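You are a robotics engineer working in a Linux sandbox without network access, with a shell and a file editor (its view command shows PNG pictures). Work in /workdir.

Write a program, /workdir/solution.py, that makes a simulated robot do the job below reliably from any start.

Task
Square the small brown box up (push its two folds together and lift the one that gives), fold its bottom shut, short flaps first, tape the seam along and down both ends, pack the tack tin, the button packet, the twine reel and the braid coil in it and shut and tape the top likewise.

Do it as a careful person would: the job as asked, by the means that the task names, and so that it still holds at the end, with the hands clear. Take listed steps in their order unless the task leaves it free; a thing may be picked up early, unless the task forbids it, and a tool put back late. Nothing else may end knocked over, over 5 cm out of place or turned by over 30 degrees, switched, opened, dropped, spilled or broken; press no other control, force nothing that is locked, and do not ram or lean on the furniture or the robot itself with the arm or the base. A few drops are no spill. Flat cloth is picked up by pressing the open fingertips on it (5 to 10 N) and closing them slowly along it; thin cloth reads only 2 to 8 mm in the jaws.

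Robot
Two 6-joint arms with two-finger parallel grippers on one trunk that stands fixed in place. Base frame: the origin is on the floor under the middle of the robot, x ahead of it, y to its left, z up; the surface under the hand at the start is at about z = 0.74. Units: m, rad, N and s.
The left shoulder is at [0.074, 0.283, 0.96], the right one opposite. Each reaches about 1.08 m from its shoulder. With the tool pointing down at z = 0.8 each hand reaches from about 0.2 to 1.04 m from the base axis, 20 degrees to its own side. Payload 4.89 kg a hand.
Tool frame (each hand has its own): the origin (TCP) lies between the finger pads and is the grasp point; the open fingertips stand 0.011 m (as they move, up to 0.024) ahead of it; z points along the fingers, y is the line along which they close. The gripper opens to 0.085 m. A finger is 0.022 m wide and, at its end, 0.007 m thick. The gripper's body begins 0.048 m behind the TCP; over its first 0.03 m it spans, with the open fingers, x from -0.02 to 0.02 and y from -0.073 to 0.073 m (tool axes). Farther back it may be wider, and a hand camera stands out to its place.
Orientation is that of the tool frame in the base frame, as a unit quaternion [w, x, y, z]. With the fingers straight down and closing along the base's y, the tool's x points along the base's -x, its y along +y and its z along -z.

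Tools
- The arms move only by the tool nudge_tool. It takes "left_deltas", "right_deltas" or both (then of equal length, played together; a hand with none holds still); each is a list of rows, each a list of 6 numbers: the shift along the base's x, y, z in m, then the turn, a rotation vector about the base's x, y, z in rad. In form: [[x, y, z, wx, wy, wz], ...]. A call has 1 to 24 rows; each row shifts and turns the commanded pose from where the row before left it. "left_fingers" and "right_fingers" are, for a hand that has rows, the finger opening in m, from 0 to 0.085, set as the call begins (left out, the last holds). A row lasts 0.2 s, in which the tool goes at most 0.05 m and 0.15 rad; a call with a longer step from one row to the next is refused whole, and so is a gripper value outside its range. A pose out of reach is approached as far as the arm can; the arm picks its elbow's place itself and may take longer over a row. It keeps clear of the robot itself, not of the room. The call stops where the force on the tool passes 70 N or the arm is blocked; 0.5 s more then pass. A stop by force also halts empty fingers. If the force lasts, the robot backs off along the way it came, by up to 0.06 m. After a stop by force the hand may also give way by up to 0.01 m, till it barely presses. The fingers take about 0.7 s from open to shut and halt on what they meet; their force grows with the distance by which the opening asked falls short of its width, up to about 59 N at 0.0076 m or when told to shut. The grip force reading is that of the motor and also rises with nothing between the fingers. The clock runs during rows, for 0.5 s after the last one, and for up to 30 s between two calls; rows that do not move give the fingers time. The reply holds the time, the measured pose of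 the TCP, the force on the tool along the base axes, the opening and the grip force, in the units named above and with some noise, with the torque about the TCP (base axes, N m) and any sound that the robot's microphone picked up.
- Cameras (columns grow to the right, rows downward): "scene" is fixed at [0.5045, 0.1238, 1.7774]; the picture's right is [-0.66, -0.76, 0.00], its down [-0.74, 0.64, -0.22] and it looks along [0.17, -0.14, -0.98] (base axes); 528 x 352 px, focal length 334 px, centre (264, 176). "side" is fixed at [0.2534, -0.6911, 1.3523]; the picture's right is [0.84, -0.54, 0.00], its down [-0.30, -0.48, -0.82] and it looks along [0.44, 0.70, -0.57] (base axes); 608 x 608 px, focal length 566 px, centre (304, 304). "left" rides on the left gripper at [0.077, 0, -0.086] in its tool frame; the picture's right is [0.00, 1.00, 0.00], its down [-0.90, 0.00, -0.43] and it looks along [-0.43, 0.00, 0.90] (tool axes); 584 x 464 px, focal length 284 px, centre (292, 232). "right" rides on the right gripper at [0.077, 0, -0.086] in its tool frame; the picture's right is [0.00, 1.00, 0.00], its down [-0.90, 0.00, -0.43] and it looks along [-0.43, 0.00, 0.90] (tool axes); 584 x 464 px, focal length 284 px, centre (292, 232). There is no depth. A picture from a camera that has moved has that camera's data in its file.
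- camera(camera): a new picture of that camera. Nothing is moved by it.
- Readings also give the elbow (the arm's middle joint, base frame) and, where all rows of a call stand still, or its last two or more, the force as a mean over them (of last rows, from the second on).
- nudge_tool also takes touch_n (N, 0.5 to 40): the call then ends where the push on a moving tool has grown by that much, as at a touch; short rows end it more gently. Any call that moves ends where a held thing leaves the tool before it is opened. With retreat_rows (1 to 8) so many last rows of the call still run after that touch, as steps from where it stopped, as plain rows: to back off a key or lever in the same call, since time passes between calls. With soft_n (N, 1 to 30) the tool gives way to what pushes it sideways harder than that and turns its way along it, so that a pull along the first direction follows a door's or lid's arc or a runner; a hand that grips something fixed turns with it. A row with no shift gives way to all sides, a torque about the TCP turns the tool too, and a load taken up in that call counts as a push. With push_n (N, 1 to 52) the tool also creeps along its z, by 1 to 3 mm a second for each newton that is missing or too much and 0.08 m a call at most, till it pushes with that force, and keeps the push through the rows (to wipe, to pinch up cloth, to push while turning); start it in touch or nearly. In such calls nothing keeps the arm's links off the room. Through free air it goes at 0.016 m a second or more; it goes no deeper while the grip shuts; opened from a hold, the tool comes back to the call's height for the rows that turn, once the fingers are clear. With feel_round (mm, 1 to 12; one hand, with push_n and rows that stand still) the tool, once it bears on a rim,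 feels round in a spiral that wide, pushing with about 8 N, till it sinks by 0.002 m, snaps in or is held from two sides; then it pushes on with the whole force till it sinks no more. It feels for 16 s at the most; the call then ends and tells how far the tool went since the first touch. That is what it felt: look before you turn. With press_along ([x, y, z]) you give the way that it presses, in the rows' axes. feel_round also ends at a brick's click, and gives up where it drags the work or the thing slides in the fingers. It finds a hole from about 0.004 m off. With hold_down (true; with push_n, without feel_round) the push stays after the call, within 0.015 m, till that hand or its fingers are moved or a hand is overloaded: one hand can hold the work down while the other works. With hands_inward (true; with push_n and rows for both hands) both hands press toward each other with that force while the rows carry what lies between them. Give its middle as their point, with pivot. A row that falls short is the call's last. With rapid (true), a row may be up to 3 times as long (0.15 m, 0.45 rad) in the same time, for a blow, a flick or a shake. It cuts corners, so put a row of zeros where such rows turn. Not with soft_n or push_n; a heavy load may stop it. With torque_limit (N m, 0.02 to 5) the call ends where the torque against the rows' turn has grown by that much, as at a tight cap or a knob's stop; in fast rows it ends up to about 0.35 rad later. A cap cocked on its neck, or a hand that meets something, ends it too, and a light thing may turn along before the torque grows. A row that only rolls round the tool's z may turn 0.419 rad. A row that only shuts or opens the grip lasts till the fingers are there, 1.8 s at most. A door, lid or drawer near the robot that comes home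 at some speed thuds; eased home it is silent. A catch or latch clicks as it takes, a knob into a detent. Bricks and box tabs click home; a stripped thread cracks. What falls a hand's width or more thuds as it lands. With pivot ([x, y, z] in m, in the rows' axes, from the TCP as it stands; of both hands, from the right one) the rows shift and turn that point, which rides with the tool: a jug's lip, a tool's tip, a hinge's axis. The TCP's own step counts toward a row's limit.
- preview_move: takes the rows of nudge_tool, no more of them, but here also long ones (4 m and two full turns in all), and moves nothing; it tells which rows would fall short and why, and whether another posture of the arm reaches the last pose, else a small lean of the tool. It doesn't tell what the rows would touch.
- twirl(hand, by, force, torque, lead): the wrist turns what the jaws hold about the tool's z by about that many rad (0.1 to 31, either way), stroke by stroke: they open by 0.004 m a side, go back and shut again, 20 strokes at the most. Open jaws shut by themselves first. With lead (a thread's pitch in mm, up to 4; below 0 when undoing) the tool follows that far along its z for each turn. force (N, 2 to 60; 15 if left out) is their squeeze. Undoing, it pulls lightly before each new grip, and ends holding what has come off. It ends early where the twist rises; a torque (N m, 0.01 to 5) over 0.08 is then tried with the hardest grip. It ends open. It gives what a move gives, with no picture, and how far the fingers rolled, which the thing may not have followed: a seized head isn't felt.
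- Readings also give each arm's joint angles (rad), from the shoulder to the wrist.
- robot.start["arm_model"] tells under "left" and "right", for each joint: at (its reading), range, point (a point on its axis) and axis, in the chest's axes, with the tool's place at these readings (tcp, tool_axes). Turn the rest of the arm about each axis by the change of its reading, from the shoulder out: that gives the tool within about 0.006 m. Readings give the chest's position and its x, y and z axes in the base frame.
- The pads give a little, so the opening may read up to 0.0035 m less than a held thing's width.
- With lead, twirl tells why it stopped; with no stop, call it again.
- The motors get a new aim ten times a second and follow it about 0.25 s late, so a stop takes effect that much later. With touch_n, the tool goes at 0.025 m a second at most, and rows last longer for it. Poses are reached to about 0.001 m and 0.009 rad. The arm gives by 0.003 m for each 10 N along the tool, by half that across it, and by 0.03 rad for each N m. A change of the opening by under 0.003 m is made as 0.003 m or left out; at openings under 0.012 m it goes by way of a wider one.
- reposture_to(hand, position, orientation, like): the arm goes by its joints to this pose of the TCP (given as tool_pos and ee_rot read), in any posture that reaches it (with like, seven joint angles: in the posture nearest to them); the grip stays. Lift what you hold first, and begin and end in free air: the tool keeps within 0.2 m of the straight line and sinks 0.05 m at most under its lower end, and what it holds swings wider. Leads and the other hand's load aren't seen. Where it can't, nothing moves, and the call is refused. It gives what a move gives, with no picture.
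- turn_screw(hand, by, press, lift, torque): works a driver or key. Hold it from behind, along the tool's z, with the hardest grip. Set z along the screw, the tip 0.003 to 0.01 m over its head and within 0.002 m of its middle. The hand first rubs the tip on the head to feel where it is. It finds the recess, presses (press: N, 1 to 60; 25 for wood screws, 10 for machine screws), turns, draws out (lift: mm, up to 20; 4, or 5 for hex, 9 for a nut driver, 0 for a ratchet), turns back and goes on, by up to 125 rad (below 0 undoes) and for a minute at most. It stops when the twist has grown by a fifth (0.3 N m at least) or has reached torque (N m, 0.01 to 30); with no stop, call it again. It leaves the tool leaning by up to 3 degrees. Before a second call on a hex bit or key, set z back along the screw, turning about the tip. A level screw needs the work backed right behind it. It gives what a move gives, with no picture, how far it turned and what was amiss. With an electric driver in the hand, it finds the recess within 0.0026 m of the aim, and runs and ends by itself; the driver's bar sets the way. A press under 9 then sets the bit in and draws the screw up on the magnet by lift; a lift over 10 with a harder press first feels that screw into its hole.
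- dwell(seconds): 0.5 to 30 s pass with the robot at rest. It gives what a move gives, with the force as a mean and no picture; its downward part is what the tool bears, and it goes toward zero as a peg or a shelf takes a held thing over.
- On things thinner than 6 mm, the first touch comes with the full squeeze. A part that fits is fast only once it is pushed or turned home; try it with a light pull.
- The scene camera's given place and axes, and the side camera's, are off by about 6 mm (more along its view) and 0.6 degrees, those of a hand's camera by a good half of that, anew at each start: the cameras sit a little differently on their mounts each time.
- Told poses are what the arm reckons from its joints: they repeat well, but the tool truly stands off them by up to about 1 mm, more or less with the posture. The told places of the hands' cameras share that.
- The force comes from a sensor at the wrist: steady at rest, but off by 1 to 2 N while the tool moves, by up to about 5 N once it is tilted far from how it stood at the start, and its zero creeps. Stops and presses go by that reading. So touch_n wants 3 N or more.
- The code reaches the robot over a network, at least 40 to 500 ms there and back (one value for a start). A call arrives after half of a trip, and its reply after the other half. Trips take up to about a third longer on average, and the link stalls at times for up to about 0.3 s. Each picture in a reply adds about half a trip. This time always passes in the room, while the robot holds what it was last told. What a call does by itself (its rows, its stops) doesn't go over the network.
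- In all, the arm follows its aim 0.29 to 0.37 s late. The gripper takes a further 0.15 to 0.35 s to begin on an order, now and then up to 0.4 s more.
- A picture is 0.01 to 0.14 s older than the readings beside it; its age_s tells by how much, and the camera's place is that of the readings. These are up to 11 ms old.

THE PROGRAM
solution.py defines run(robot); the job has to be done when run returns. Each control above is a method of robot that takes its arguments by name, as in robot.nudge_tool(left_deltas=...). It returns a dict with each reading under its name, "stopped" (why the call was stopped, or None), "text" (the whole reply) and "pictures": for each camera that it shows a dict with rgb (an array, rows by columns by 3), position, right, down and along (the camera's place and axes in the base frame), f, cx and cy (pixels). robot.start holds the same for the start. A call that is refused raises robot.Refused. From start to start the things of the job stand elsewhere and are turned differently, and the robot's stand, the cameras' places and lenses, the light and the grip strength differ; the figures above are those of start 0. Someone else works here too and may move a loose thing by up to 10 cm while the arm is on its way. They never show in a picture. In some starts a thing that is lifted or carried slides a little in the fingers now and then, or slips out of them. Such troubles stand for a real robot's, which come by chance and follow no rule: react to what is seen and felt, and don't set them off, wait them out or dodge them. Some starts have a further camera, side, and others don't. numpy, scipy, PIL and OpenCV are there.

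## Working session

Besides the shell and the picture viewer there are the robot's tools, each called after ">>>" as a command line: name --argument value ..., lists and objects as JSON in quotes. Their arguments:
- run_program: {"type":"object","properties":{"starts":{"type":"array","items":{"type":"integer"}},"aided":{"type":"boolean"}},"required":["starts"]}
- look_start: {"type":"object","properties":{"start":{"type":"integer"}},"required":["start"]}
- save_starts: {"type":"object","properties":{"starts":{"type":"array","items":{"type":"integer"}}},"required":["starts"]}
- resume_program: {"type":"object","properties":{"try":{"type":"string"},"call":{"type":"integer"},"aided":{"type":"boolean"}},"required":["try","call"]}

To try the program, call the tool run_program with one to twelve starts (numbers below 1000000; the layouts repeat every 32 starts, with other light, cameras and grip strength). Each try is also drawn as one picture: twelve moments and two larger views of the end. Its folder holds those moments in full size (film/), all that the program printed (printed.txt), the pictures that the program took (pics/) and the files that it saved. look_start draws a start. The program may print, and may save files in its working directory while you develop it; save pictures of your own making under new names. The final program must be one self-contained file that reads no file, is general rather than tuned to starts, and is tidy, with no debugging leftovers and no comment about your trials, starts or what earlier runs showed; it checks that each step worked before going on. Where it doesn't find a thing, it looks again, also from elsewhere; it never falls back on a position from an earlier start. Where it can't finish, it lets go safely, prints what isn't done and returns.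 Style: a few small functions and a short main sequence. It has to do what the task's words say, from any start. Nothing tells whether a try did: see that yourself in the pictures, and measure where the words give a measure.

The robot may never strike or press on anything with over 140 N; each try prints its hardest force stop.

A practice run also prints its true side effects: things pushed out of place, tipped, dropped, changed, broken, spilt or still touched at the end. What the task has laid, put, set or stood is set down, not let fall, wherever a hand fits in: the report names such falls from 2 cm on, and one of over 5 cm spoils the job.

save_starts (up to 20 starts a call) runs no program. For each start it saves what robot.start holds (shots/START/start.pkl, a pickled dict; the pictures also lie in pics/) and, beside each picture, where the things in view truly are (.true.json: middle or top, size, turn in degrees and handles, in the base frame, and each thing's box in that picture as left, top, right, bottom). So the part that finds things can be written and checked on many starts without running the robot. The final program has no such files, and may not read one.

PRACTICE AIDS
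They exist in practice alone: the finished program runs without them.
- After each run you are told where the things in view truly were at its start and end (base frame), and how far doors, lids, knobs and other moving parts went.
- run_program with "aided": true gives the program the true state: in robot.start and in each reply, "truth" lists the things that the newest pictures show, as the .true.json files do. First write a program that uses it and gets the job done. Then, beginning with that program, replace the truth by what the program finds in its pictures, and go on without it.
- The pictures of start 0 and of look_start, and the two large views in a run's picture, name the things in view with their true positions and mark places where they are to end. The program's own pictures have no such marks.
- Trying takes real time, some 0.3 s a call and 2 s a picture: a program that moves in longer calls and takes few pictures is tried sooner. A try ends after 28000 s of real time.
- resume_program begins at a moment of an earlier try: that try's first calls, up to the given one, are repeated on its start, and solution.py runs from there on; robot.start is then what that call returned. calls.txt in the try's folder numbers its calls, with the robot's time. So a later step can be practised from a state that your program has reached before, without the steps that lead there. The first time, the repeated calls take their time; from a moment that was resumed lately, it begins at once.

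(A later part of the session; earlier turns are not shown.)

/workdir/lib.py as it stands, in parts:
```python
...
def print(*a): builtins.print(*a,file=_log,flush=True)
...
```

>>> run_program --starts '[343,346,344]' --aided true

```text
start 343: the program ran to its end; ended at 448 s after 175 calls; force stops 0; side effects: none; picture: runs/056_start343/film.png
truly, at the start (base frame, m): small brown box middle [0.776, -0.116, 0.748], turned -89.0 degrees; tack tin middle [0.648, 0.046, 0.761], turned 125.0 degrees; small brown box inside top [0.734, -0.116, 0.819], turned -89.0 degrees; button packet middle [0.712, 0.223, 0.761], turned -178.0 degrees; twine reel middle [0.859, 0.044, 0.765], turned 123.0 degrees; braid coil middle [0.845, 0.243, 0.758], turned 162.0 degrees; small brown box back bottom flap middle [0.694, -0.256, 0.757], turned to 0.0 degrees (shut 90.0, open 0.0); small brown box front bottom flap middle [0.693, -0.117, 0.748], turned to 0.0 degrees (shut 90.0, open 0.0); small brown box right bottom flap middle [0.699, -0.287, 0.75], turned to -0.0 degrees (shut 90.0, open 0.0); small brown box left bottom flap middle [0.696, -0.086, 0.754], turned to 0.0 degrees (shut 90.0, open 0.0); small brown box back wall middle [0.778, -0.255, 0.757], turned to 178.0 degrees (shut 90.0, open 0.0); packing board middle [0.782, -0.186, 0.743], turned -89.0 degrees; small brown box right wall middle [0.779, -0.286, 0.75], turned to 2.0 degrees (shut 90.0, open 0.0); small brown box left wall middle [0.776, -0.085, 0.754], turned to 2.0 degrees (shut 90.0, open 0.0); small brown box back top flap middle [0.862, -0.254, 0.757], turned to 0.0 degrees (shut 90.0, open 0.0); small brown box right top flap middle [0.858, -0.285, 0.75], turned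 to -0.0 degrees (shut 90.0, open 0.0)
truly, at the end (base frame, m): small brown box middle [0.656, -0.258, 0.865], turned -30.0 degrees; tack tin middle [0.647, 0.046, 0.761], turned 125.0 degrees; small brown box inside top [0.692, -0.196, 0.907], turned -30.0 degrees; button packet middle [0.712, 0.223, 0.761], turned -178.0 degrees; twine reel middle [0.859, 0.044, 0.765], turned 123.0 degrees; braid coil middle [0.845, 0.243, 0.758], turned 162.0 degrees; small brown box front bottom flap middle [0.674, -0.227, 0.913], turned to 90.3 degrees (shut 90.0, open 0.0); small brown box left bottom flap middle [0.635, -0.164, 0.909], turned to 90.0 degrees (shut 90.0, open 0.0); small brown box right bottom flap middle [0.75, -0.229, 0.909], turned to 90.0 degrees (shut 90.0, open 0.0); small brown box back bottom flap middle [0.712, -0.166, 0.913], turned to 90.3 degrees (shut 90.0, open 0.0); small brown box left wall middle [0.604, -0.146, 0.865], turned to 89.0 degrees (shut 90.0, open 0.0); small brown box front top flap middle [0.656, -0.258, 0.781], turned to 1.0 degrees (shut 90.0, open 0.0); small brown box right wall middle [0.781, -0.247, 0.865], turned to 89.0 degrees (shut 90.0, open 0.0); small brown box back wall middle [0.729, -0.135, 0.865], turned to 91.0 degrees (shut 90.0, open 0.0); small brown box left top flap middle [0.604, -0.146, 0.785], turned to 0.0 degrees (shut 90.0, open 0.0); red tape gun middle [0.785, -0.511, 0.775], turned 0.0 degrees
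truly, parts that move: small brown box back bottom flap turns from 90 (shut) to 0 (open) degrees: 0 at the start, -1.9 to 90.3 on the way, 90.3 at the end; small brown box front bottom flap turns from 90 (shut) to 0 (open) degrees: 0 at the start, 0 to 90.3 on the way, 90.3 at the end; small brown box right bottom flap turns from 90 (shut) to 0 (open) degrees: -0 at the start, -0 to 143.5 on the way, 90 at the end; small brown box left bottom flap turns from 90 (shut) to 0 (open) degrees: 0 at the start, 0 to 146 on the way, 90 at the end; small brown box back wall turns from 90 (shut) to 0 (open) degrees: 178 at the start, 45 to 178 on the way, 91 at the end; small brown box right wall turns from 90 (shut) to 0 (open) degrees: 2 at the start, 2 to 135 on the way, 89 at the end; small brown box left wall turns from 90 (shut) to 0 (open) degrees: 2 at the start, 2 to 135 on the way, 89 at the end; small brown box back top flap turns from 90 (shut) to 0 (open) degrees: 0 at the start, 0 to 0.9 on the way, 0.4 at the end
Trouble: it slipped out of the fingers

start 346: the program ran to its end; ended at 550 s after 197 calls; force stops 0; side effects: none; picture: runs/056_start346/film.png
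truly, at the start (base frame, m): small brown box middle [0.775, -0.21, 0.748], turned -90.0 degrees; tack tin middle [0.748, 0.149, 0.761], turned 38.0 degrees; small brown box inside top [0.733, -0.21, 0.819], turned -90.0 degrees; button packet middle [0.722, 0.042, 0.761], turned 167.0 degrees; twine reel middle [0.852, -0.014, 0.765], turned 87.0 degrees; braid coil middle [0.917, 0.091, 0.758], turned -51.0 degrees; small brown box back bottom flap middle [0.691, -0.35, 0.757], turned to 0.0 degrees (shut 90.0, open 0.0); small brown box front bottom flap middle [0.691, -0.21, 0.748], turned to 0.0 degrees (shut 90.0, open 0.0); small brown box left bottom flap middle [0.695, -0.18, 0.754], turned to 0.0 degrees (shut 90.0, open 0.0); small brown box back wall middle [0.775, -0.35, 0.757], turned to 178.0 degrees (shut 90.0, open 0.0); packing board middle [0.78, -0.28, 0.743], turned -90.0 degrees; small brown box left wall middle [0.775, -0.18, 0.754], turned to 2.0 degrees (shut 90.0, open 0.0); small brown box back top flap middle [0.859, -0.35, 0.757], turned to 0.0 degrees (shut 90.0, open 0.0); red tape gun middle [0.778, -0.605, 0.775], turned 0.0 degrees
truly, at the end (base frame, m): small brown box middle [0.656, -0.288, 0.865], turned -30.0 degrees; tack tin middle [0.748, 0.149, 0.761], turned 38.0 degrees; small brown box inside top [0.692, -0.226, 0.907], turned -30.0 degrees; button packet middle [0.722, 0.042, 0.761], turned 167.0 degrees; twine reel middle [0.852, -0.014, 0.765], turned 87.0 degrees; braid coil middle [0.917, 0.091, 0.758], turned -51.0 degrees; small brown box front bottom flap middle [0.674, -0.258, 0.913], turned to 90.3 degrees (shut 90.0, open 0.0); small brown box left bottom flap middle [0.635, -0.193, 0.909], turned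 to 90.0 degrees (shut 90.0, open 0.0); small brown box right bottom flap middle [0.75, -0.26, 0.909], turned to 90.0 degrees (shut 90.0, open 0.0); small brown box back bottom flap middle [0.711, -0.195, 0.913], turned to 90.3 degrees (shut 90.0, open 0.0); small brown box left wall middle [0.604, -0.175, 0.865], turned to 89.9 degrees (shut 90.0, open 0.0); small brown box front top flap middle [0.656, -0.288, 0.781], turned to 0.5 degrees (shut 90.0, open 0.0); small brown box right wall middle [0.78, -0.278, 0.865], turned to 89.9 degrees (shut 90.0, open 0.0); yellow air stapler magazine slide middle [0.664, 0.618, 0.762], slid to 0.0 (shut 0.0, open 0.11); small brown box back wall middle [0.729, -0.164, 0.865], turned to 90.1 degrees (shut 90.0, open 0.0); small brown box left top flap middle [0.604, -0.175, 0.785], turned to 0.0 degrees (shut 90.0, open 0.0)
truly, parts that move: small brown box back bottom flap turns from 90 (shut) to 0 (open) degrees: 0 at the start, -1.8 to 90.3 on the way, 90.3 at the end; small brown box front bottom flap turns from 90 (shut) to 0 (open) degrees: 0 at the start, 0 to 90.3 on the way, 90.3 at the end; small brown box left bottom flap turns from 90 (shut) to 0 (open) degrees: 0 at the start, 0 to 140.5 on the way, 90 at the end; small brown box back wall turns from 90 (shut) to 0 (open) degrees: 178 at the start, 45 to 178 on the way, 90.1 at the end; small brown box left wall turns from 90 (shut) to 0 (open) degrees: 2 at the start, 2 to 135 on the way, 89.9 at the end; small brown box back top flap turns from 90 (shut) to 0 (open) degrees: 0 at the start, 0 to 1.3 on the way, 0.8 at the end; yellow air stapler magazine slide slides from 0 (shut) to 110 (open) mm: 0 at the start, 0 to 0 on the way, 0 at the end; small brown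 box front top flap turns from 90 (shut) to 0 (open) degrees: 0 at the start, 0 to 1.8 on the way, 0.5 at the end
Trouble: the roller does not bear on the box

start 344: the program ran to its end; ended at 436 s after 154 calls; force stops 0; side effects: none; picture: runs/056_start344/film.png
truly, at the start (base frame, m): small brown box middle [0.825, -0.11, 0.748], turned -90.0 degrees; tack tin middle [0.661, 0.064, 0.761], turned 179.0 degrees; small brown box inside top [0.783, -0.11, 0.819], turned -90.0 degrees; button packet middle [0.831, 0.074, 0.761], turned 131.0 degrees; twine reel middle [0.958, 0.058, 0.765], turned 90.0 degrees; braid coil middle [0.957, 0.179, 0.758], turned -123.0 degrees; small brown box back bottom flap middle [0.741, -0.25, 0.757], turned to 0.0 degrees (shut 90.0, open 0.0); small brown box back wall middle [0.825, -0.25, 0.757], turned to 178.0 degrees (shut 90.0, open 0.0); small brown box front bottom flap middle [0.741, -0.11, 0.748], turned to 0.0 degrees (shut 90.0, open 0.0); packing board middle [0.83, -0.18, 0.743], turned -90.0 degrees; small brown box left bottom flap middle [0.745, -0.08, 0.754], turned to 0.0 degrees (shut 90.0, open 0.0); small brown box back top flap middle [0.909, -0.25, 0.757], turned to 0.0 degrees (shut 90.0, open 0.0); small brown box left wall middle [0.825, -0.08, 0.754], turned to 2.0 degrees (shut 90.0, open 0.0); red tape gun middle [0.828, -0.505, 0.775], turned 0.0 degrees; small brown box front top flap middle [0.909, -0.11, 0.748], turned to 0.0 degrees (shut 90.0, open 0.0); small brown box left top flap middle [0.905, -0.08, 0.754], turned to 0.0 degrees (shut 90.0, open 0.0)
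truly, at the end (base frame, m): small brown box middle [0.712, -0.259, 0.865], turned -29.0 degrees; tack tin middle [0.661, 0.064, 0.761], turned 179.0 degrees; small brown box inside top [0.746, -0.196, 0.907], turned -29.0 degrees; button packet middle [0.831, 0.074, 0.761], turned 131.0 degrees; twine reel middle [0.958, 0.058, 0.765], turned 90.0 degrees; braid coil middle [0.957, 0.179, 0.758], turned -123.0 degrees; small brown box front bottom flap middle [0.729, -0.228, 0.913], turned to 90.3 degrees (shut 90.0, open 0.0); small brown box left bottom flap middle [0.689, -0.165, 0.909], turned to 90.0 degrees (shut 90.0, open 0.0); small brown box left wall middle [0.658, -0.148, 0.865], turned to 89.2 degrees (shut 90.0, open 0.0); small brown box right bottom flap middle [0.805, -0.228, 0.909], turned to 90.0 degrees (shut 90.0, open 0.0); small brown box back bottom flap middle [0.765, -0.165, 0.913], turned to 90.3 degrees (shut 90.0, open 0.0); small brown box front top flap middle [0.712, -0.259, 0.781], turned to 0.7 degrees (shut 90.0, open 0.0)
truly, parts that move: small brown box back bottom flap turns from 90 (shut) to 0 (open) degrees: 0 at the start, -2 to 90.3 on the way, 90.3 at the end; small brown box back wall turns from 90 (shut) to 0 (open) degrees: 178 at the start, 45 to 178 on the way, 90.8 at the end; small brown box front bottom flap turns from 90 (shut) to 0 (open) degrees: 0 at the start, 0 to 90.3 on the way, 90.3 at the end; small brown box left bottom flap turns from 90 (shut) to 0 (open) degrees: 0 at the start, 0 to 145.6 on the way, 90 at the end; small brown box back top flap turns from 90 (shut) to 0 (open) degrees: 0 at the start, 0 to 0.8 on the way, 0.6 at the end; small brown box left wall turns from 90 (shut) to 0 (open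) degrees: 2 at the start, 2 to 135 on the way, 89.2 at the end; small brown box front top flap turns from 90 (shut) to 0 (open) degrees: 0 at the start, 0 to 3.5 on the way, 0.7 at the end; small brown box left top flap turns from 90 (shut) to 0 (open) degrees: 0 at the start, 0 to 0 on the way, 0 at the end
```

```bash
cd /workdir; grep -E "run_tape|^!!" runs/056_start346/log.txt | sed -E 's/ gun\[.*//; s/run_tape://' | cut -c1-110 | head -52; echo; grep -E "lay_gun|^!!" runs/056_start343/log.txt | sed -E 's/STOP.*one//' | cut -c1-130 | head -5; sed -n 806,846p core.py | grep -n "" | sed -n '1,0p'; grep -n "def roll(" core.py
```

```text
111 t292 826 |r [.734 -.624 .977] F[1 -1 -2]
112 t297 827 |r [.794 -.506 1.038] F[0 -1 -1]
113 t303 827 |r [.855 -.389 1.097] F[-1 -1 0]
114 t307 827 |r [.867 -.332 1.027] F[-1 0 1]
116 t311 830 |r [.841 -.317 1.028] F[1 -1 0] TOUCH
117 t315 833 |r [.837 -.315 1.028] F[6 -4 0]
118 t319 833 |r [.835 -.314 1.087] F[6 -4 -1] HEARD rip, rip
119 t321 834 |r [.832 -.312 1.11] F[0 0 0] HEARD rip
120 t322 835 |r [.83 -.309 1.11] F[0 -1 0]
121 t326 839 |r [.83 -.309 1.106] F[0 0 3]
!! Trouble: the roller does not bear on the box
152 t412 826 |r [.741 -.621 .979] F[1 -1 -3]
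153 t418 827 |r [.799 -.506 1.04] F[0 -1 -1]
154 t423 827 |r [.857 -.391 1.099] F[0 -1 0]
155 t428 827 |r [.868 -.335 1.029] F[0 0 1]
157 t431 830 |r [.842 -.32 1.03] F[1 0 1] TOUCH
158 t435 833 |r [.837 -.318 1.029] F[4 -4 0]
159 t439 833 |r [.834 -.316 1.089] F[6 -5 0] HEARD rip, rip
160 t442 834 |r [.832 -.314 1.111] F[0 -1 0] HEARD rip
161 t443 835 |r [.83 -.311 1.111] F[-1 -1 0]
162 t447 839 |r [.83 -.312 1.103] F[0 -1 6]
163 t452 839 |r [.749 -.261 1.104] F[0 -1 3] HEARD rip, rip, rip
164 t453 841 |r [.748 -.261 1.109] F[0 -1 0]
165 t455 842 |l [.636 -.19 .968] F[0 0 0]
169 t468 844 |r [.583 -.163 1.068] F[2 -1 2]
170 t471 847 |r [.583 -.162 1.062] F[1 -1 6]
171 t477 847 |r [.497 -.11 1.061] F[3 -2 7] HEARD rip, rip, rip
172 t479 848 |r [.479 -.099 1.06] F[2 -1 2]
173 t481 849 |r [.477 -.099 1.043] F[2 -1 3]
174 t485 850 |r [.486 -.104 1.043] F[-3 2 2] HEARD rip
175 t488 850 |r [.488 -.105 .999] F[-4 2 3] HEARD rip
176 t490 853 |r [.513 -.121 1.02] F[-5 3 0] HEARD snap
177 t492 856 |r [.489 -.107 1.021] F[2 -1 1]
178 t495 857 |r [.48 -.1 1.145] F[2 -1 1]
179 t497 858 |l [.697 -.154 .988] F[0 1 0]
180 t501 859 |l [.52 .439 1.11] F[0 0 0]
181 t506 860 |r [.72 -.245 1.161] F[0 0 0]

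142 t376 lay_gun:785 |r [.729 -.344 1.134] F[0 -1 -5] gun[.708 -.317 1.101]/116/56
143 t382 lay_gun:785 |r [.739 -.473 1.107] F[0 0 -5] gun[.764 -.433 1.101]/38/14
144 t386 lay_gun:785 |r [.743 -.528 .971] F[1 0 -1] HEARD thud  gun[.787 -.522 .775]/-2/0
!! Trouble: it slipped out of the fingers
163 t425 lay_gun:785 |r [.742 -.528 .802] F[1 0 -5] gun[.785 -.511 .8]/0/0
1:    def go(*path, step=0.006):
809:    def roll(toward, way):
```

```bash
cd /workdir; python3 - <<'E'
import glob,re,numpy as np
al=np.array([-.866,.5])
for d in sorted(glob.glob('runs/049*')+glob.glob('runs/05[146]*')):
    L=[l for l in open(d+'/log.txt') if 'run_tape' in l and '|r' in l]
    P=[(np.array(re.search(r'\|r \[([^\]]*)\]',l).group(1).split(),float),np.array(re.search(r'F\[([^\]]*)\]',l).group(1).split(),float),l) for l in L]
    out=''
    for i,(p,F,l) in enumerate(P):
        if 'TOUCH' in l and i+6<len(P) and 'rip' in P[i+2][2] and 'rip' not in P[i+1][2]:
            k=i+4
            while 'TOUCH' in P[k][2]: k+=2
            y=lambda j:1000*(P[j][0]-p)[:2]@al
            out+=' | y%2.0f,%2.0f,%2.0f dz%3.0f Fz%2.0f>%2.0f>%2.0f Ft%3.0f%s'%(y(i+1),y(i+2),y(k+1),1000*(P[k+1][0][2]-P[k][0][2]),P[k][1][2],P[k+1][1][2],P[k+2][1][2],(P[k+1][1]-P[k][1])[:2]@al,' SNAP' if 'snap' in P[k+2][2]+P[k+1][2] else '')
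    print(d[5:].replace('start',''),out)
E
```

```text
049_1  | y 7,10,17 dz -4 Fz-4> 4> 3 Ft -0 | y 6, 9,15 dz -7 Fz-4> 4> 3 Ft -2
049_11  | y 7,10,14 dz -3 Fz-5> 4> 4 Ft -2 | y 7, 9,15 dz -7 Fz-5> 3> 2 Ft -1
049_12  | y 4, 8,16 dz -4 Fz-5> 4> 3 Ft -0 | y 6, 9,15 dz -7 Fz-5> 4> 6 Ft  0
049_15  | y 5, 8,15 dz -8 Fz-5> 4> 4 Ft -4
049_32  | y 6, 9,15 dz-10 Fz-3> 4> 0 Ft -3
049_53  | y 4, 8,13 dz -9 Fz-5> 4> 3 Ft -1
051_106  | y 5, 8,14 dz -5 Fz-3> 4> 2 Ft -1 | y 8,11,14 dz -8 Fz-3> 6> 4 Ft -4
051_109  | y 4, 8,14 dz -4 Fz-6> 4> 3 Ft -2 | y 4, 8,14 dz -9 Fz-6> 4> 4 Ft -3
051_110  | y 6, 9,15 dz-10 Fz-7> 4> 2 Ft -4 | y 4, 7,13 dz-10 Fz-7> 4> 4 Ft -3
051_113  | y 6, 9,14 dz-10 Fz-5> 4> 3 Ft -0 | y 5, 9,14 dz -9 Fz-5> 4> 4 Ft -3
051_114  | y 4, 9,14 dz -4 Fz-1> 4> 3 Ft -0 | y 5, 9,16 dz-11 Fz-2> 4> 2 Ft -0
051_115  | y 4, 9,13 dz -6 Fz-3> 4> 4 Ft -3 | y 6, 8,15 dz -4 Fz-3> 4> 2 Ft -3
054_135  | y 4, 6,16 dz -9 Fz-5> 5> 2 Ft -2 | y 6,10,14 dz -6 Fz-6> 5> 4 Ft -3
054_140  | y 5, 8,16 dz -6 Fz-5> 4> 3 Ft  1 | y 5, 8,13 dz -8 Fz-5> 5> 4 Ft -1
054_156  | y 5, 8,13 dz -7 Fz-2> 4> 5 Ft -3 | y 4, 7,14 dz -4 Fz-2> 4> 4 Ft -2
054_53  | y 4, 9,13 dz-11 Fz-5> 5> 4 Ft -6 SNAP | y 6, 9,15 dz -7 Fz-6> 4> 4 Ft -2 | y 5, 8,13 dz-10 Fz-5> 4> 4 Ft -3
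056_343  | y 5,10,14 dz -8 Fz-5> 5> 4 Ft -2
056_344  | y 7,10,14 dz -6 Fz-4> 4> 4 Ft -2
056_346  | y 4, 7,14 dz -4 Fz 0> 3>-3 Ft  0 | y 5, 9,14 dz -8 Fz 0> 6> 3 Ft -1
```

```bash
cd /workdir && ls && cat build.sh && wc -l parts/*.py && cat parts/1_base.py
```

```text
L.sh
__pycache__
bench.py
bench2.py
bench3.py
bench4.py
bench5.py
build.sh
cls.py
core.py
dev.py
dev_solution.py
ev.py
exp.py
geo.py
kin.py
lay.py
lg.sh
lib.py
mock.py
mont.py
ov.py
parts
pic.py
pics
raw.py
runs
shots
solution.py
start0
v
#!/bin/bash
cat /workdir/parts/*.py > /workdir/core.py
  218 parts/1_base.py
  213 parts/2_vision.py
  214 parts/3_square.py
  235 parts/4_shut.py
  155 parts/5_pack.py
   58 parts/6_main.py
 1093 total
"""Square a flat carton, shut and tape its bottom, pack four things, shut and tape its top.

Angles are in degrees.  A place on the table is (x, y, yaw); a hand's pose is (position, axes).
"""
import itertools
from collections import namedtuple
from functools import partial

import cv2
import numpy as np
from scipy.spatial.transform import Rotation

X, Y, Z = np.eye(3)
DOWN = np.diag([-1.0, 1.0, -1.0])
SIDE = {'left': 1, 'right': -1}
CAMERA = np.array([0.077, 0, -0.086])  # in the tool frame
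BOARD_TOP = 0.746

# The carton's inner size, its flaps and the thickness of its card.
LENGTH, WIDTH, WALL, FLAP, CARD = 0.2, 0.14, 0.096, 0.07, 0.004

# The carton lying on a wall, open toward the robot: that wall's place, the angle of the side walls,
# the widths of that wall and of the side walls, and how far the carton reaches beyond its middle.
Lying = namedtuple('Lying', 'place angle under side far', defaults=(1.2, LENGTH, WIDTH, WALL / 2 + FLAP))

# The standing carton: its place (x across it, y along it), the height of its walls' upper edge,
# the angles of its short and long upper flaps (0 upright, 90 shut) and whether they are taped.
Box = namedtuple('Box', 'place rim short long taped', defaults=(False,))


class Failed(Exception):
    """A step could not be done."""


# ---------------------------------------------------------------- geometry

def sin(a):
    return np.sin(np.radians(a))


def cos(a):
    return np.cos(np.radians(a))


def heading(a):
    return np.array([cos(a), sin(a), 0.0])


def bearing(v):
    return np.degrees(np.arctan2(v[1], v[0]))


def apart(a, b):
    return np.hypot(a[0] - b[0], a[1] - b[1])


def turn(axis, a):
    return Rotation.from_rotvec(np.radians(a) * axis).as_matrix()


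def at(place, x=0.0, y=0.0, z=0.0):
    """A point given in the axes of a place on the board."""
    return np.array([place[0], place[1], BOARD_TOP]) + turn(Z, place[2]) @ (x, y, z)


def aim(azimuth, pitch, roll=0):
    """Axes of a hand that points to the azimuth, pitched down; at roll 0 its camera trails."""
    return turn(Z, azimuth) @ turn(Y, pitch - 90) @ DOWN @ turn(Z, roll)


def shifted(pose, by):
    return pose[0] + by, pose[1]


def fingertips(point, axes, opening, *normals):
    """Pose in which the fingertips just touch the planes through the point with these normals."""
    ahead = np.interp(opening, [0.024, 0.05, 0.068, 0.085], [0.0235, 0.021, 0.017, 0.011])
    half = (0.011, opening / 2 + 0.007)
    return point - ahead * axes[:, 2] + sum(n * (np.abs(n @ axes[:, :2]) @ half) for n in normals), axes


def shoulder(hand):
    return np.array([0.06, 0.42 * SIDE[hand], 0.96])


def wrist_angles(hand, pose):
    """Azimuth of the arm's plane, then the pitch, swing and roll of the tool against that plane (rad)."""
    wrist = pose[0] - 0.242 * pose[1][:, 2] - shoulder(hand)
    plane = np.arctan2(wrist[1], wrist[0]) + SIDE[hand] * np.arcsin(0.134 / np.hypot(*wrist[:2]))
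    return np.r_[plane, Rotation.from_matrix(turn(Z, -np.degrees(plane)) @ pose[1] @ DOWN).as_euler('YXZ')]


def reaches(hand, pose):
    """Whether the arm takes this pose with some room left at the elbow and the wrist."""
    plane, pitch, swing, roll = np.degrees(wrist_angles(hand, pose))
    joint = pose[0] - 0.242 * pose[1][:, 2] - 0.1 * (cos(pitch) * heading(plane) - sin(pitch) * Z) - shoulder(hand)
    return np.hypot(joint @ heading(plane), joint[2]) < 0.807 and abs(swing) < 60 and abs(roll) < 168


def between(hand, start, end, count):
    """Poses from start to end, turning as the wrist does, so that no joint runs into its limit."""
    angles = np.linspace(wrist_angles(hand, start), wrist_angles(hand, end), count + 1)[1:]
    axes = (Rotation.from_euler('z', angles[:, :1]) * Rotation.from_euler('YXZ', angles[:, 1:])).as_matrix() @ DOWN
    return list(zip(np.linspace(start[0], end[0], count + 1)[1:], axes))


def rows(poses):
    """The steps from each pose to the next, as nudge_tool takes them."""
    return np.array([np.r_[b[0] - a[0], Rotation.from_matrix(b[1] @ a[1].T).as_rotvec()]
                     for a, b in zip(poses, poses[1:])])


# ---------------------------------------------------------------- moving

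class Bot:
    """The robot, with the last aim of each hand and what is known of its cameras and of the things."""

    def __init__(self, robot):
        self.robot, self.reply = robot, robot.start
        self.aimed = {hand: self.pose(hand) for hand in SIDE}
        self.holding = set()
        self.sounds = ''
        self.mount = {hand: np.zeros(3) for hand in SIDE}
        self.board = np.array([0.8, -0.2, 0.0])
        self.box = None
        self.loose = {}  # last seen places of the tape gun and of the things yet to be packed
        self.packed = set()
        self.gun_home = None  # where the tape gun goes back to, while it is in use

    def pose(self, hand):
        w, x, y, z = self.reply[hand + '_ee_rot']
        return np.array(self.reply[hand + '_tool_pos']), Rotation.from_quat([x, y, z, w]).as_matrix()

    def force(self, hand):
        return np.array(self.reply[hand + '_contact_force'])

    def track(self, paths, step, spin):
        """The paths, leg by leg in step with each other, cut into poses one row apart."""
        track = {hand: [self.aimed[hand]] for hand in paths}
        for ends in zip(*paths.values()):
            count, excess = 0, 2
            while excess > 1:
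                count = max(count + 1, int(count * excess))
                legs = {hand: between(hand, track[hand][-1], end, count) for hand, end in zip(paths, ends)}
                steps = np.vstack([rows(track[hand][-1:] + legs[hand]) for hand in paths]).reshape(-1, 2, 3)
                excess = (np.linalg.norm(steps, axis=2) / (step, np.radians(spin))).max()
            for hand in paths:
                track[hand] += legs[hand]
        return {hand: poses[1:] for hand, poses in track.items()}

    def follow(self, paths, openings, step=0.04, spin=8, rest=0, **options):
        """Take the hands along their paths; tells whether a touch ended the move."""
        track = {hand: poses + poses[-1:] * rest for hand, poses in self.track(paths, step, spin).items()}
        fingers = {hand + '_fingers': width for hand, width in openings.items() if width is not None}
        while all(track.values()):
            deltas = {hand + '_deltas': rows([self.aimed[hand]] + track[hand][:24]).tolist() for hand in track}
            self.reply = self.robot.nudge_tool(**deltas, **fingers, **options)
            self.sounds += self.reply.get('heard') or ''
            stop = self.reply['stopped'] or next((key for key in self.reply if 'out of reach' in key), None)
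            fingers = {}
            if not stop:
                self.aimed.update({hand: poses[:24][-1] for hand, poses in track.items()})
                track = {hand: poses[24:] for hand, poses in track.items()}
                continue
            self.aimed.update({hand: self.pose(hand) for hand in track})
            if 'force on the tool changed' in stop:
                return True
            if 'left the tool' not in stop:
                raise Failed(stop)
            if self.holding & set(track):
                self.holding -= set(track)
                raise Failed('it slipped out of the fingers')
            done = np.argmin(sum(np.array([np.linalg.norm(p - self.aimed[hand][0]) for p, _ in track[hand][:24]])
                                 for hand in track))
            track = {hand: poses[done:] for hand, poses in track.items()}
        return False

    def move(self, hand, *path, opening=None, **options):
        return self.follow({hand: path}, {hand: opening}, **options)

    def move_both(self, *path, openings=(None, None), **options):
        """Each point of the path is a pair: the left hand's pose and the right hand's."""
        return self.follow(dict(zip(SIDE, zip(*path))), dict(zip(SIDE, openings)), **options)

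    def feel(self, hand, pose, force=4):
        """Go slowly toward the pose; tells whether the hand met something."""
        return self.move(hand, pose, step=0.005, touch_n=force)

    def press(self, hand, force):
        """Bear down from where the hand is and stay so."""
        self.move(hand, self.aimed[hand], rest=8, push_n=force, press_along=[0, 0, -1], hold_down=True)
        self.aimed[hand] = self.pose(hand)

    def leave(self, hand, by, step=0.015):
        """Come away from a press, which has shifted the arm's own aim, and take up that aim again."""
        self.move(hand, shifted(self.aimed[hand], by), step=step, rest=2)
        self.aimed[hand] = self.pose(hand)

    def grip(self, hand, opening):
        self.move(hand, self.aimed[hand], opening=opening, rest=5)
        self.holding.add(hand)

    def release(self, hand, opening):
        self.holding.discard(hand)
        self.move(hand, self.aimed[hand], opening=opening, rest=4)

    def wait(self, seconds):
        self.reply = self.robot.dwell(seconds=seconds)

    def heard(self, sound):
        """Whether this sound came since the last time of asking."""
        sounds, self.sounds = self.sounds, ''
        return sound in sounds

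    def park(self, hand):
        self.move(hand, (shoulder(hand) + (0.46, 0.02 * SIDE[hand], 0.15), DOWN))
```

```bash
cd /workdir && cat parts/4_shut.py
```

```text
# ---------------------------------------------------------------- flaps and tape

def on_flaps(box, long, angle, hands, side=1, radius=0.045, along=0.0):
    """Both hands' poses against the outer (side 1) or inner (side -1) faces of a pair of flaps."""
    poses = []
    azimuth, height, span = (0, box.rim, WIDTH) if long else (90, box.rim - CARD, LENGTH)
    for sign, (axes, opening) in zip(SIDE.values(), hands):
        out = sign * heading(box.place[2] + azimuth)
        hinge = at(box.place, 0, along, height) + out * (span + CARD) / 2
        face = side * (cos(angle) * out + sin(angle) * Z)
        point = hinge + radius * (cos(angle) * Z - sin(angle) * out) + CARD / 2 * face
        if side * angle < 0 < side:
            point, face = hinge + FLAP * (cos(angle) * Z - sin(angle) * out) + CARD / 2 * out - 0.015 * Z, out
        poses.append(fingertips(point, axes, opening, face))
    return poses


def bend(bot, long, hands, start, end, back, seconds, **where):
    """Bend a pair of flaps from start to end, hold them there and ease them back; tells whether they went."""
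    def arc(a, b):
        return [on_flaps(box, long, angle, hands, **where) for angle in np.linspace(a, b, int(abs(b - a) / 9) + 2)]

    def lifted(poses):
        return [(np.r_[p[:2], BOARD_TOP + box.rim + FLAP + 0.033], axes) for p, axes in poses]

    box = bot.box
    path = arc(start, end)
    if start < -30:  # come down well outside flaps that lean outward
        path.insert(0, [shifted(p, 0.015 * sign * heading(box.place[2])) for p, sign in zip(path[0], SIDE.values())])
    bot.move_both(lifted(path[0]), openings=[opening for _, opening in hands], rest=2)
    free = [bot.force(hand) for hand in SIDE]
    if bot.move_both(path[0], step=0.005, touch_n=6):
        raise Failed('the fingers met the edge of a flap')
    jammed = bot.move_both(*path, touch_n=22)
    if jammed:
        reached = np.argmin([np.linalg.norm(left[0] - bot.aimed['left'][0]) for left, _ in path])
        bot.move_both(*path[max(reached - 1, 0)::-1])
    else:
        bot.wait(seconds)
        borne = min(bot.force(hand)[2] - force[2] for hand, force in zip(SIDE, free))
        bot.move_both(*arc(end, back)[1:])
    bot.move_both(lifted(bot.aimed.values()))
    bot.park('left')
    if not jammed and borne < 1.5:
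        raise Failed('a flap was not under the fingers')
    return not jammed


def fold_short_flaps(bot):
    """Fold the short flaps flat, then well past flat, so that they spring back to flat."""
    for start, end, back, seconds, rests in ((-20, 90, 40, 0.5, 45), (30, 147, 70, 8, 88)):
        place = bot.box.place
        if bot.box.short >= rests:
            continue
        hands = [(aim(place[2] - 90, 68), 0.024), (aim(place[2] + 90, 96), 0.024)]
        if not bend(bot, False, hands, start, end, back, seconds):
            raise Failed('the short flaps jam')
        if apart(see_box(bot, short=rests).place, place) > 0.025:
            bot.box = bot.box._replace(short=rests - 1)
            raise Failed('the box moved under the fingers')


def fold_flaps(bot):
    """Fold the short flaps, then the long ones, which spring half open again."""
    if bot.box.short == 0:
        slide_box(bot, 0.05)
    fold_short_flaps(bot)
    yaw = bot.box.place[2]
    start = min(bot.box.long, -14)
    if not bend(bot, True, [(aim(yaw - 90, 50), 0), (aim(yaw, 55), 0.024)], start, 95, 42, 5, along=0.05):
        bot.box = bot.box._replace(short=75, long=0)
        raise Failed('the long flaps jam on the short ones')
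    if see_box(bot, long=52).long < 35:
        raise Failed('the long flaps do not stay folded')


def hold_down(bot, x, y, azimuth, opening):
    """Bear on the top of the box with the left fingertips."""
    box = bot.box
    pose = fingertips(at(box.place, x, y, box.rim + CARD / 2), aim(box.place[2] + azimuth, 50), opening, Z)
    bot.move('left', shifted(pose, 0.07 * Z), opening=opening)
    bot.move('left', shifted(pose, 0.003 * Z), step=0.01)
    bot.press('left', 18)
    if abs(bot.aimed['left'][0][2] - pose[0][2]) > 0.008:
        raise Failed('the long flaps do not go down')


# The tape gun in its own axes: from the middle of its roller, x toward its nose, y toward its blade.
GUN = Shape('tape gun', partial(placed, [block((-0.294, -0.157), (0.022, 0.044), (0.014, 0.044)),
                                         drum(-0.102, 0.06, 0.0525, (0.005, 0.053))]),
            {'red': 1, 'orange': 1, 'card': 0.8}, (0.02, 0.02, 10), 0.6)
GUN_AXIS = 0.029  # height of the middle plane of the lying gun
GUN_GRASP = np.array([-0.186, 0.033, 0.003]), aim(0, 62, 180)
ROLLER = 0.012
TAB = 0.065  # how far the tape goes down each end


def holding_gun(roller, axes):
    return roller + axes @ GUN_GRASP[0], axes @ GUN_GRASP[1]


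def on_gun(place, height=0.0):
    return holding_gun(at(place, z=GUN_AXIS + height), turn(Z, place[2]))


def see_hub(bot):
    """Column, row and radius, in the hand's picture, of the dark ring round the hub of the held tape gun."""
    def match(radius):
        ring = cv2.circle(np.zeros((2 * radius + 1,) * 2, np.float32), (radius, radius), radius, 1)
        _, score, _, middle = cv2.minMaxLoc(cv2.filter2D(dark, -1, ring / ring.sum(), borderType=cv2.BORDER_CONSTANT))
        return score, *middle, radius

    red = np.log(bot.robot.camera(camera='right')['pictures']['right']['rgb'][:250, :, 0] + np.float32(4))
    dark = np.clip(cv2.GaussianBlur(red, (0, 0), 4) - cv2.GaussianBlur(red, (0, 0), 1.5), -0.2, 0.2)
    return np.array(max(map(match, range(80, 140)))[1:])


def take_gun(bot):
    """Pick the tape gun up; gives where its hub showed before it was lifted."""
    guess = bot.loose.get(GUN.name, (*at(bot.board, 0.14, -0.375)[:2], bot.board[2]))
    gun = bot.loose[GUN.name] = find(bot, 'right', GUN, guess, (0.16, 0.16, 50), box_bodies(bot.box))
    bot.move('right', on_gun(gun, 0.2), shifted(on_gun(gun, 0.1), -0.06 * heading(gun[2])), opening=0.06, rest=1)
    find_again(bot, 'right', GUN, gun)
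    bot.move('right', on_gun(gun, 0.05))
    if bot.feel('right', on_gun(gun), 6):
        raise Failed('the fingers met the tape gun from above')
    bot.grip('right', 0)
    if abs(bot.reply['right_grip_width'] - 0.022) > 0.004:
        raise Failed('the handle of the tape gun is not in the fingers')
    if bot.gun_home is None:
        bot.gun_home = gun
    seat = see_hub(bot)
    bot.move('right', on_gun(gun, 0.03), step=0.005)
    return seat


def lay_gun(bot):
    gun = bot.loose[GUN.name] = bot.gun_home
    height = min(bot.aimed['right'][0][2] - on_gun(gun)[0][2], 0.32)
    bot.move('right', on_gun(gun, height), on_gun(gun, 0.025), step=0.015, spin=4)
    bot.feel('right', on_gun(gun, -0.01), 6)
    bot.release('right', 0.06)
    bot.gun_home = None
    bot.move('right', on_gun(gun, 0.2))


def run_tape(bot, seat):
    """Roll the tape up one end, along the seam and down the other end, and cut it.

    The roller's place is (y, z): along the seam from the box's middle, and up from its top.
    Tells whether the tape was heard to come off its roll on every face, unbroken, and to part at the cut.
    """
    def roller(y, z, lean):
        nose, blade = -cos(lean) * Z - sin(lean) * along, sin(lean) * Z - cos(lean) * along
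        return holding_gun(at(box.place, 0, y, top + z), np.column_stack([nose, blade, np.cross(nose, blade)]))

    def roller_now():
        position, axes = bot.pose('right')
        return (turn(Z, -box.place[2]) @ (position - axes @ GUN_GRASP[1].T @ GUN_GRASP[0] - at(box.place, z=top)))[1:]

    def go(*path, step=0.006):
        bot.move('right', *[roller(*point) for point in path], step=step, spin=4)

    def roll(toward, way):
        """Press the roller toward a face and roll it along; gives the place where it stands then."""
        free = bot.force('right')
        press = dict(push_n=np.clip(8 - free[:2] @ toward[:2], 4, 15), press_along=list(toward))
        bot.move('right', bot.aimed['right'], rest=14, **press)
        if (free - bot.force('right')) @ toward < 3:
            raise Failed('the roller does not bear on the box')
        whole.append(not bot.heard('snap'))
        bot.move('right', shifted(bot.aimed['right'], way), step=0.005, rest=1, **press)
        if (free - bot.force('right')) @ way > 7 * np.linalg.norm(way):
            raise Failed('the roller is caught')
        on_end = not toward[2]  # there the tape may part where it meets that of the other seam
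        whole.append((on_end or 'snap' not in bot.sounds) and bot.heard('rip'))
        return roller_now()

    box, whole = bot.box, []
    along, top, end = heading(box.place[2] + 90), box.rim + CARD / 2, LENGTH / 2 + CARD + ROLLER
    bot.move('right', shifted(bot.aimed['right'], 0.17 * Z), step=0.015)
    go((-end - 0.04, 0.03, -10), (-end - 0.025, -TAB, -10), step=0.015)
    if np.any(np.abs(see_hub(bot) - seat) > (15, 15, 3)):
        raise Failed('the tape gun has slid in the fingers')
    if not bot.feel('right', roller(-end + 0.025, -TAB, -10)):
        raise Failed('the tape gun did not meet the box')
    middle, bot.sounds = roller_now()[0] + end - 0.001, ''
    roll(along, (TAB - 0.005) * Z)
    bot.leave('right', 0.022 * Z, step=0.004)
    while bot.feel('right', roller(middle - end + 0.018, roller_now()[1], -10), 3):
        bot.leave('right', 0.006 * Z)
        if roller_now()[1] > 0.045:
            raise Failed('the roller does not get over the edge')
    y, level = roll(-Z, 0.095 * along)
    slid = level - ROLLER  # how far the gun stands out of the fingers beyond the grasp
    bot.leave('right', 0.007 * Z)
    bot.leave('left', 0.05 * Z)
    hold_down(bot, 0.056, 0.02, -120, 0)
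    go(*[(y + slid * (sin(lean) + sin(10)), ROLLER + slid * cos(lean) + 0.003, lean) for lean in range(-10, 54, 9)],
       step=0.015)
    far = middle + end + slid
    roll(-Z, (far - 0.017 - roller_now()[0]) * along)
    bot.leave('right', 0.022 * along, step=0.004)
    go((far + 0.009, 0, 53), (far + 0.005, slid * cos(53) - 0.009, 53))
    y, z = roll(-along, -0.044 * Z)
    bot.aimed['right'] = roller(y, z, 53)
    for rise, lean in ((0, 42), (0, 38), (0, 34), (0.012, 46), (0.012, 38), (0.012, 33)):
        go((y - 0.001, z + rise, lean))
        if 'snap' in bot.sounds:
            break
    bot.leave('right', 0.03 * along)
    go((far + 0.03, 0.07, lean), step=0.015)
    bot.leave('left', 0.06 * Z)
    bot.park('left')
    go((0, 0.06, 0), step=0.015)
    return all(whole) and bot.heard('snap')


def tape_seam(bot):
    """Hold the long flaps shut with the left hand and tape the seam with the gun in the right."""
    if not bot.box.taped:
        bot.park('right')
        hold_down(bot, 0, 0.06, -90, 0.085)
        if not run_tape(bot, take_gun(bot)):
            raise Failed('the tape is not stuck in one piece')
        bot.box = bot.box._replace(long=90, taped=True)
    elif bot.gun_home is not None:
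        take_gun(bot)
    if bot.gun_home is not None:
        lay_gun(bot)
    if see_box(bot).long < 65:
        bot.box = bot.box._replace(taped=False)
        raise Failed('the tape does not hold the flaps')
```

```bash
cd /workdir && cat parts/5_pack.py parts/6_main.py
```

```text
# ---------------------------------------------------------------- packing

# A thing to pack: its shape, the width that the fingers take, its height, the half of the box
# that it goes into and the height of what it stands on there.  The two stacks stand side by side
# in the middle of the box, where the folding flaps pass clear of them.
Thing = namedtuple('Thing', 'shape width height half floor')


def round_thing(name, colours, width, height, half, floor):
    model = partial(placed, [drum(0, 0, width / 2, (0, height))])
    return Thing(Shape(name, model, colours, (0.02, 0.02, 0), 0.55), width, height, half, floor)


PACKET = Shape('button packet', partial(placed, [block((-0.0375, 0.0375), (-0.024, 0.024), (0, 0.03))]),
               {'blue': 1, 'white': 0.8}, (0.02, 0.02, 45), 0.55)
THINGS = (round_thing('tack tin', {'black': 1, 'white': 0.9}, 0.055, 0.03, -1, CARD),
          Thing(PACKET, 0.075, 0.03, 1, 2 * CARD),
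          round_thing('twine reel', {'card': 1, 'white': 0.7}, 0.054, 0.038, -1, CARD + 0.03),
          round_thing('braid coil', {'red': 1}, 0.056, 0.025, 1, 2 * CARD + 0.03))
SURROUNDINGS = [block((0.205, 0.35), (-0.35, 0.32), (0, 0.3)), block((-0.35, -0.22), (0, 0.75), (0,))]


def in_the_way(bot, thing):
    """What is not to be taken for this thing: the box, the leaflet, the floor and the other things."""
    others = [t.shape for t in THINGS if t is not thing and t.shape.name in bot.loose]
    bodies = [shape.model(*bot.loose[shape.name])[0] for shape in others]
    return box_bodies(bot.box) + placed(SURROUNDINGS, *bot.board) + bodies


def see_thing(bot, thing):
    """Look for a thing round its last place or, failing that, all over the board's left half."""
    shape, turned = thing.shape, 2 * thing.shape.step[2]
    known = bot.loose.pop(shape.name, None)
    guess, spread = (bot.board + (0, 0.3, 0), 0.26) if known is None else (known, 0.14)
    bot.loose[shape.name] = find(bot, 'right', shape, guess, (spread, spread, turned), in_the_way(bot, thing))


def choose_grasp(bot, thing):
    """The hand and pose for a thing: upright with the right hand if it reaches, and clear of the others."""
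    def room(pose):
        parts = [pose[0] + 0.05 * side * pose[1][:, 1] for side in (-1, 1)] + [pose[0] - 0.12 * pose[1][:, 2]]
        return min([0.08] + [apart(part, other) for part in parts for other in others])

    place = bot.loose[thing.shape.name]
    others = [other for other in bot.loose.values() if other is not place]
    azimuths = place[2] + np.array([90, 270]) if thing.shape is PACKET else np.arange(0, 360, 10)
    tip = at(place, z=max(thing.height - 0.017, 0.009))
    ways = [(90, 0), (75, 0.003), (60, 0.005), (50, 0.007), (42, 0.008), (35, 0.008), (35, 0), (35, -0.006)]
    for hand, (pitch, beyond) in [('right', ways[0]), *itertools.product(SIDE, ways)]:
        poses = [fingertips(tip + beyond * heading(a), aim(a, pitch, 180), thing.width, Z) for a in azimuths]
        poses = [pose for pose in poses if reaches(hand, pose) and reaches(hand, over(pose, 0.1))]
        if poses:
            return hand, max(poses, key=lambda pose: room(pose) + 0.005 * pose[1][1, 0])
    raise Failed(f'the {thing.shape.name} is out of reach')


def over(pose, rise):
    """The pose, lifted, and drawn back as it rises if the hand leans or goes high."""
    back = 0.6 * pose[1][:, 2] * (1, 1, 0) + 0.4 * max(0, 1 - 0.1 / rise) * heading(bearing(pose[0]))
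    return shifted(pose, rise * (Z - back))


def take(bot, thing):
    """Pick a thing up; gives the hand and the pose in which it closed on it."""
    name = thing.shape.name
    hand, pose = choose_grasp(bot, thing)
    if hand == 'left':
        bot.park('right')
    bot.move(hand, over(pose, 0.22), over(pose, 0.1), opening=min(thing.width + 0.022, 0.085), rest=1)
    last, bot.loose[name] = bot.loose[name], find_again(bot, hand, thing.shape, bot.loose[name], in_the_way(bot, thing))
    pose = shifted(pose, at(bot.loose[name]) - at(last))
    pose = pose[0], turn(Z, bot.loose[name][2] - last[2]) @ pose[1]
    bot.move(hand, over(pose, 0.04))
    if bot.feel(hand, pose):
        raise Failed(f'the fingers met the {name} from above')
    bot.grip(hand, thing.width - 0.005)
    if bot.reply[hand + '_grip_force'] < 6:
        raise Failed(f'the {name} is not in the fingers')
    bot.move(hand, over(pose, 0.06), step=0.015)
    return hand, pose


def set_down(bot, hand, thing, pose):
    bot.move(hand, shifted(pose, 0.025 * Z), step=0.012)
    if not bot.feel(hand, shifted(pose, -0.045 * Z)):
        raise Failed(f'the {thing.shape.name} found nothing to stand on')
    bot.release(hand, min(thing.width + 0.012, 0.085))


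def bring_near(bot, thing, hand, pose):
    """Put a held thing where the right hand can take it from above."""
    place = bot.loose.pop(thing.shape.name)
    spots = [work_place(bot, -0.03)[:2] + (x, y) for x in (-0.06, 0) for y in (0.28, 0.34)]
    spot = max(spots, key=lambda s: min([0.12] + [apart(s, other) for other in bot.loose.values()]))
    swing = turn(Z, bearing(spot - shoulder(hand)[:2]) - bearing(at(place) - shoulder(hand)))
    goal = at((*spot, 0)) + swing @ (pose[0] - at(place)), swing @ pose[1]
    bot.move(hand, shifted(goal, 0.06 * Z), step=0.025, spin=5)
    set_down(bot, hand, thing, goal)
    bot.loose[thing.shape.name] = np.r_[spot, place[2] + bearing(swing[:, 0])]
    bot.move(hand, over(goal, 0.06), over(goal, 0.22))
    bot.park(hand)


def put_in(bot, thing, pose):
    """Lower a thing into its half of the box, the hand's camera over the other half."""
    box, name = bot.box, thing.shape.name
    del bot.loose[name]
    goal = (at(box.place, 0.033 * thing.half, 0, thing.floor + pose[0][2] - BOARD_TOP),
            aim(box.place[2] + 90 - 90 * thing.half, 90))
    above = shifted(goal, Z * (box.rim + FLAP + 0.025 - thing.floor))
    lifted = over(pose, above[0][2] - pose[0][2])
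    bot.move('right', lifted, above, step=0.025, spin=6)
    bot.packed.add(name)
    if bot.feel('right', shifted(goal, 0.025 * Z), 6):
        bot.packed.remove(name)
        bot.move('right', above, lifted, over(pose, 0.06), step=0.025, spin=6)
        raise Failed(f'the {name} does not go into the box')
    set_down(bot, 'right', thing, goal)
    bot.move('right', above, step=0.025)


def find_things(bot):
    """Find the things to pack, and move aside what lies where the left hand reaches for the flat box."""
    knuckle = flat_middle(bot) + (-0.087, (LENGTH + WIDTH) / 2 + 0.011)
    for thing in sorted(THINGS, key=lambda t: t.shape is not PACKET):
        see_thing(bot, thing)
    for thing in THINGS:
        if apart(bot.loose[thing.shape.name], knuckle) < 0.04 + thing.width / 2:
            bring_near(bot, thing, *take(bot, thing))


def open_top(bot):
    """Bend the long flaps outward, so that the hand gets into the box."""
    if bot.box.long <= -35:
        return
    slide_box(bot, -0.03)
    hands = [(aim(bot.box.place[2] - 90, 55), 0), (aim(bot.box.place[2], 72), 0)]
    bend(bot, True, hands, 14, -95, -40, 5, side=-1, radius=0.052, along=0.04)
    if see_box(bot, long=-54).long > -35:
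        raise Failed('the long flaps do not stay open')


def pack(bot, thing):
    for _ in range(3):
        if thing.shape.name in bot.packed:
            return see_box(bot)
        see_thing(bot, thing)
        hand, pose = take(bot, thing)
        if hand == 'right' and pose[1][2, 2] < -0.99:
            put_in(bot, thing, pose)
        else:
            bring_near(bot, thing, hand, pose)
    raise Failed(f'the right hand does not get over the {thing.shape.name}')


# ---------------------------------------------------------------- the job

def back_off(bot):
    """Set down what is held, and take both hands up and out of the way."""
    for hand in ('right', 'left'):
        position, axes = bot.aimed[hand] = bot.pose(hand)
        if hand in bot.holding and bot.gun_home is None:
            bot.feel(hand, (np.r_[position[:2], BOARD_TOP + 0.02], axes))
            bot.release(hand, min(bot.reply[hand + '_grip_width'] + 0.025, 0.085))
        if axes[2, 2] > -0.5 and hand not in bot.holding:
            bot.move(hand, shifted(bot.aimed[hand], -0.07 * axes[:, 2]), opening=0.045, step=0.01)
        bot.leave(hand, Z * (0.1 if hand in bot.holding else 0.03))
    for hand in SIDE:
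        if hand in bot.holding:
            lay_gun(bot)
        bot.move(hand, over(bot.aimed[hand], max(0.01, BOARD_TOP + 0.29 - bot.aimed[hand][0][2])), step=0.015)
        bot.park(hand)


def persist(bot, step):
    """Do a step; where it fails, back off, look at the box anew and try again.  Tells whether it got done."""
    for attempt in range(8):
        try:
            if attempt:
                back_off(bot)
            if attempt and bot.box:
                see_box(bot, unsure=True)
            step(bot)
            return True
        except (Failed, bot.robot.Refused) as why:
            print('Trouble:', why)
    return False


STEPS = [('find the box', survey),
         ('find the things to pack', find_things),
         ('square the box up', square_up),
         ('stand it bottom up', partial(stand_up, left_of_middle=0.05)),
         ('fold the bottom shut', fold_flaps),
         ('tape the bottom', tape_seam),
         ('lay the box on its end', lay_on_end),
         ('stand it on its bottom', partial(stand_up, left_of_middle=-0.03)),
         ('open the top', open_top),
         *[(f'pack the {thing.shape.name}', partial(pack, thing=thing)) for thing in THINGS],
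         ('fold the top shut', fold_flaps),
         ('tape the top', tape_seam)]


def run(robot):
    bot = Bot(robot)
    for done, (_, step) in enumerate(STEPS):
        if not persist(bot, step):
            print('Not done:', '; '.join(name for name, _ in STEPS[done:]))
            break
    try:
        back_off(bot)
    except (Failed, robot.Refused) as why:
        print('The hands are not clear:', why)
```

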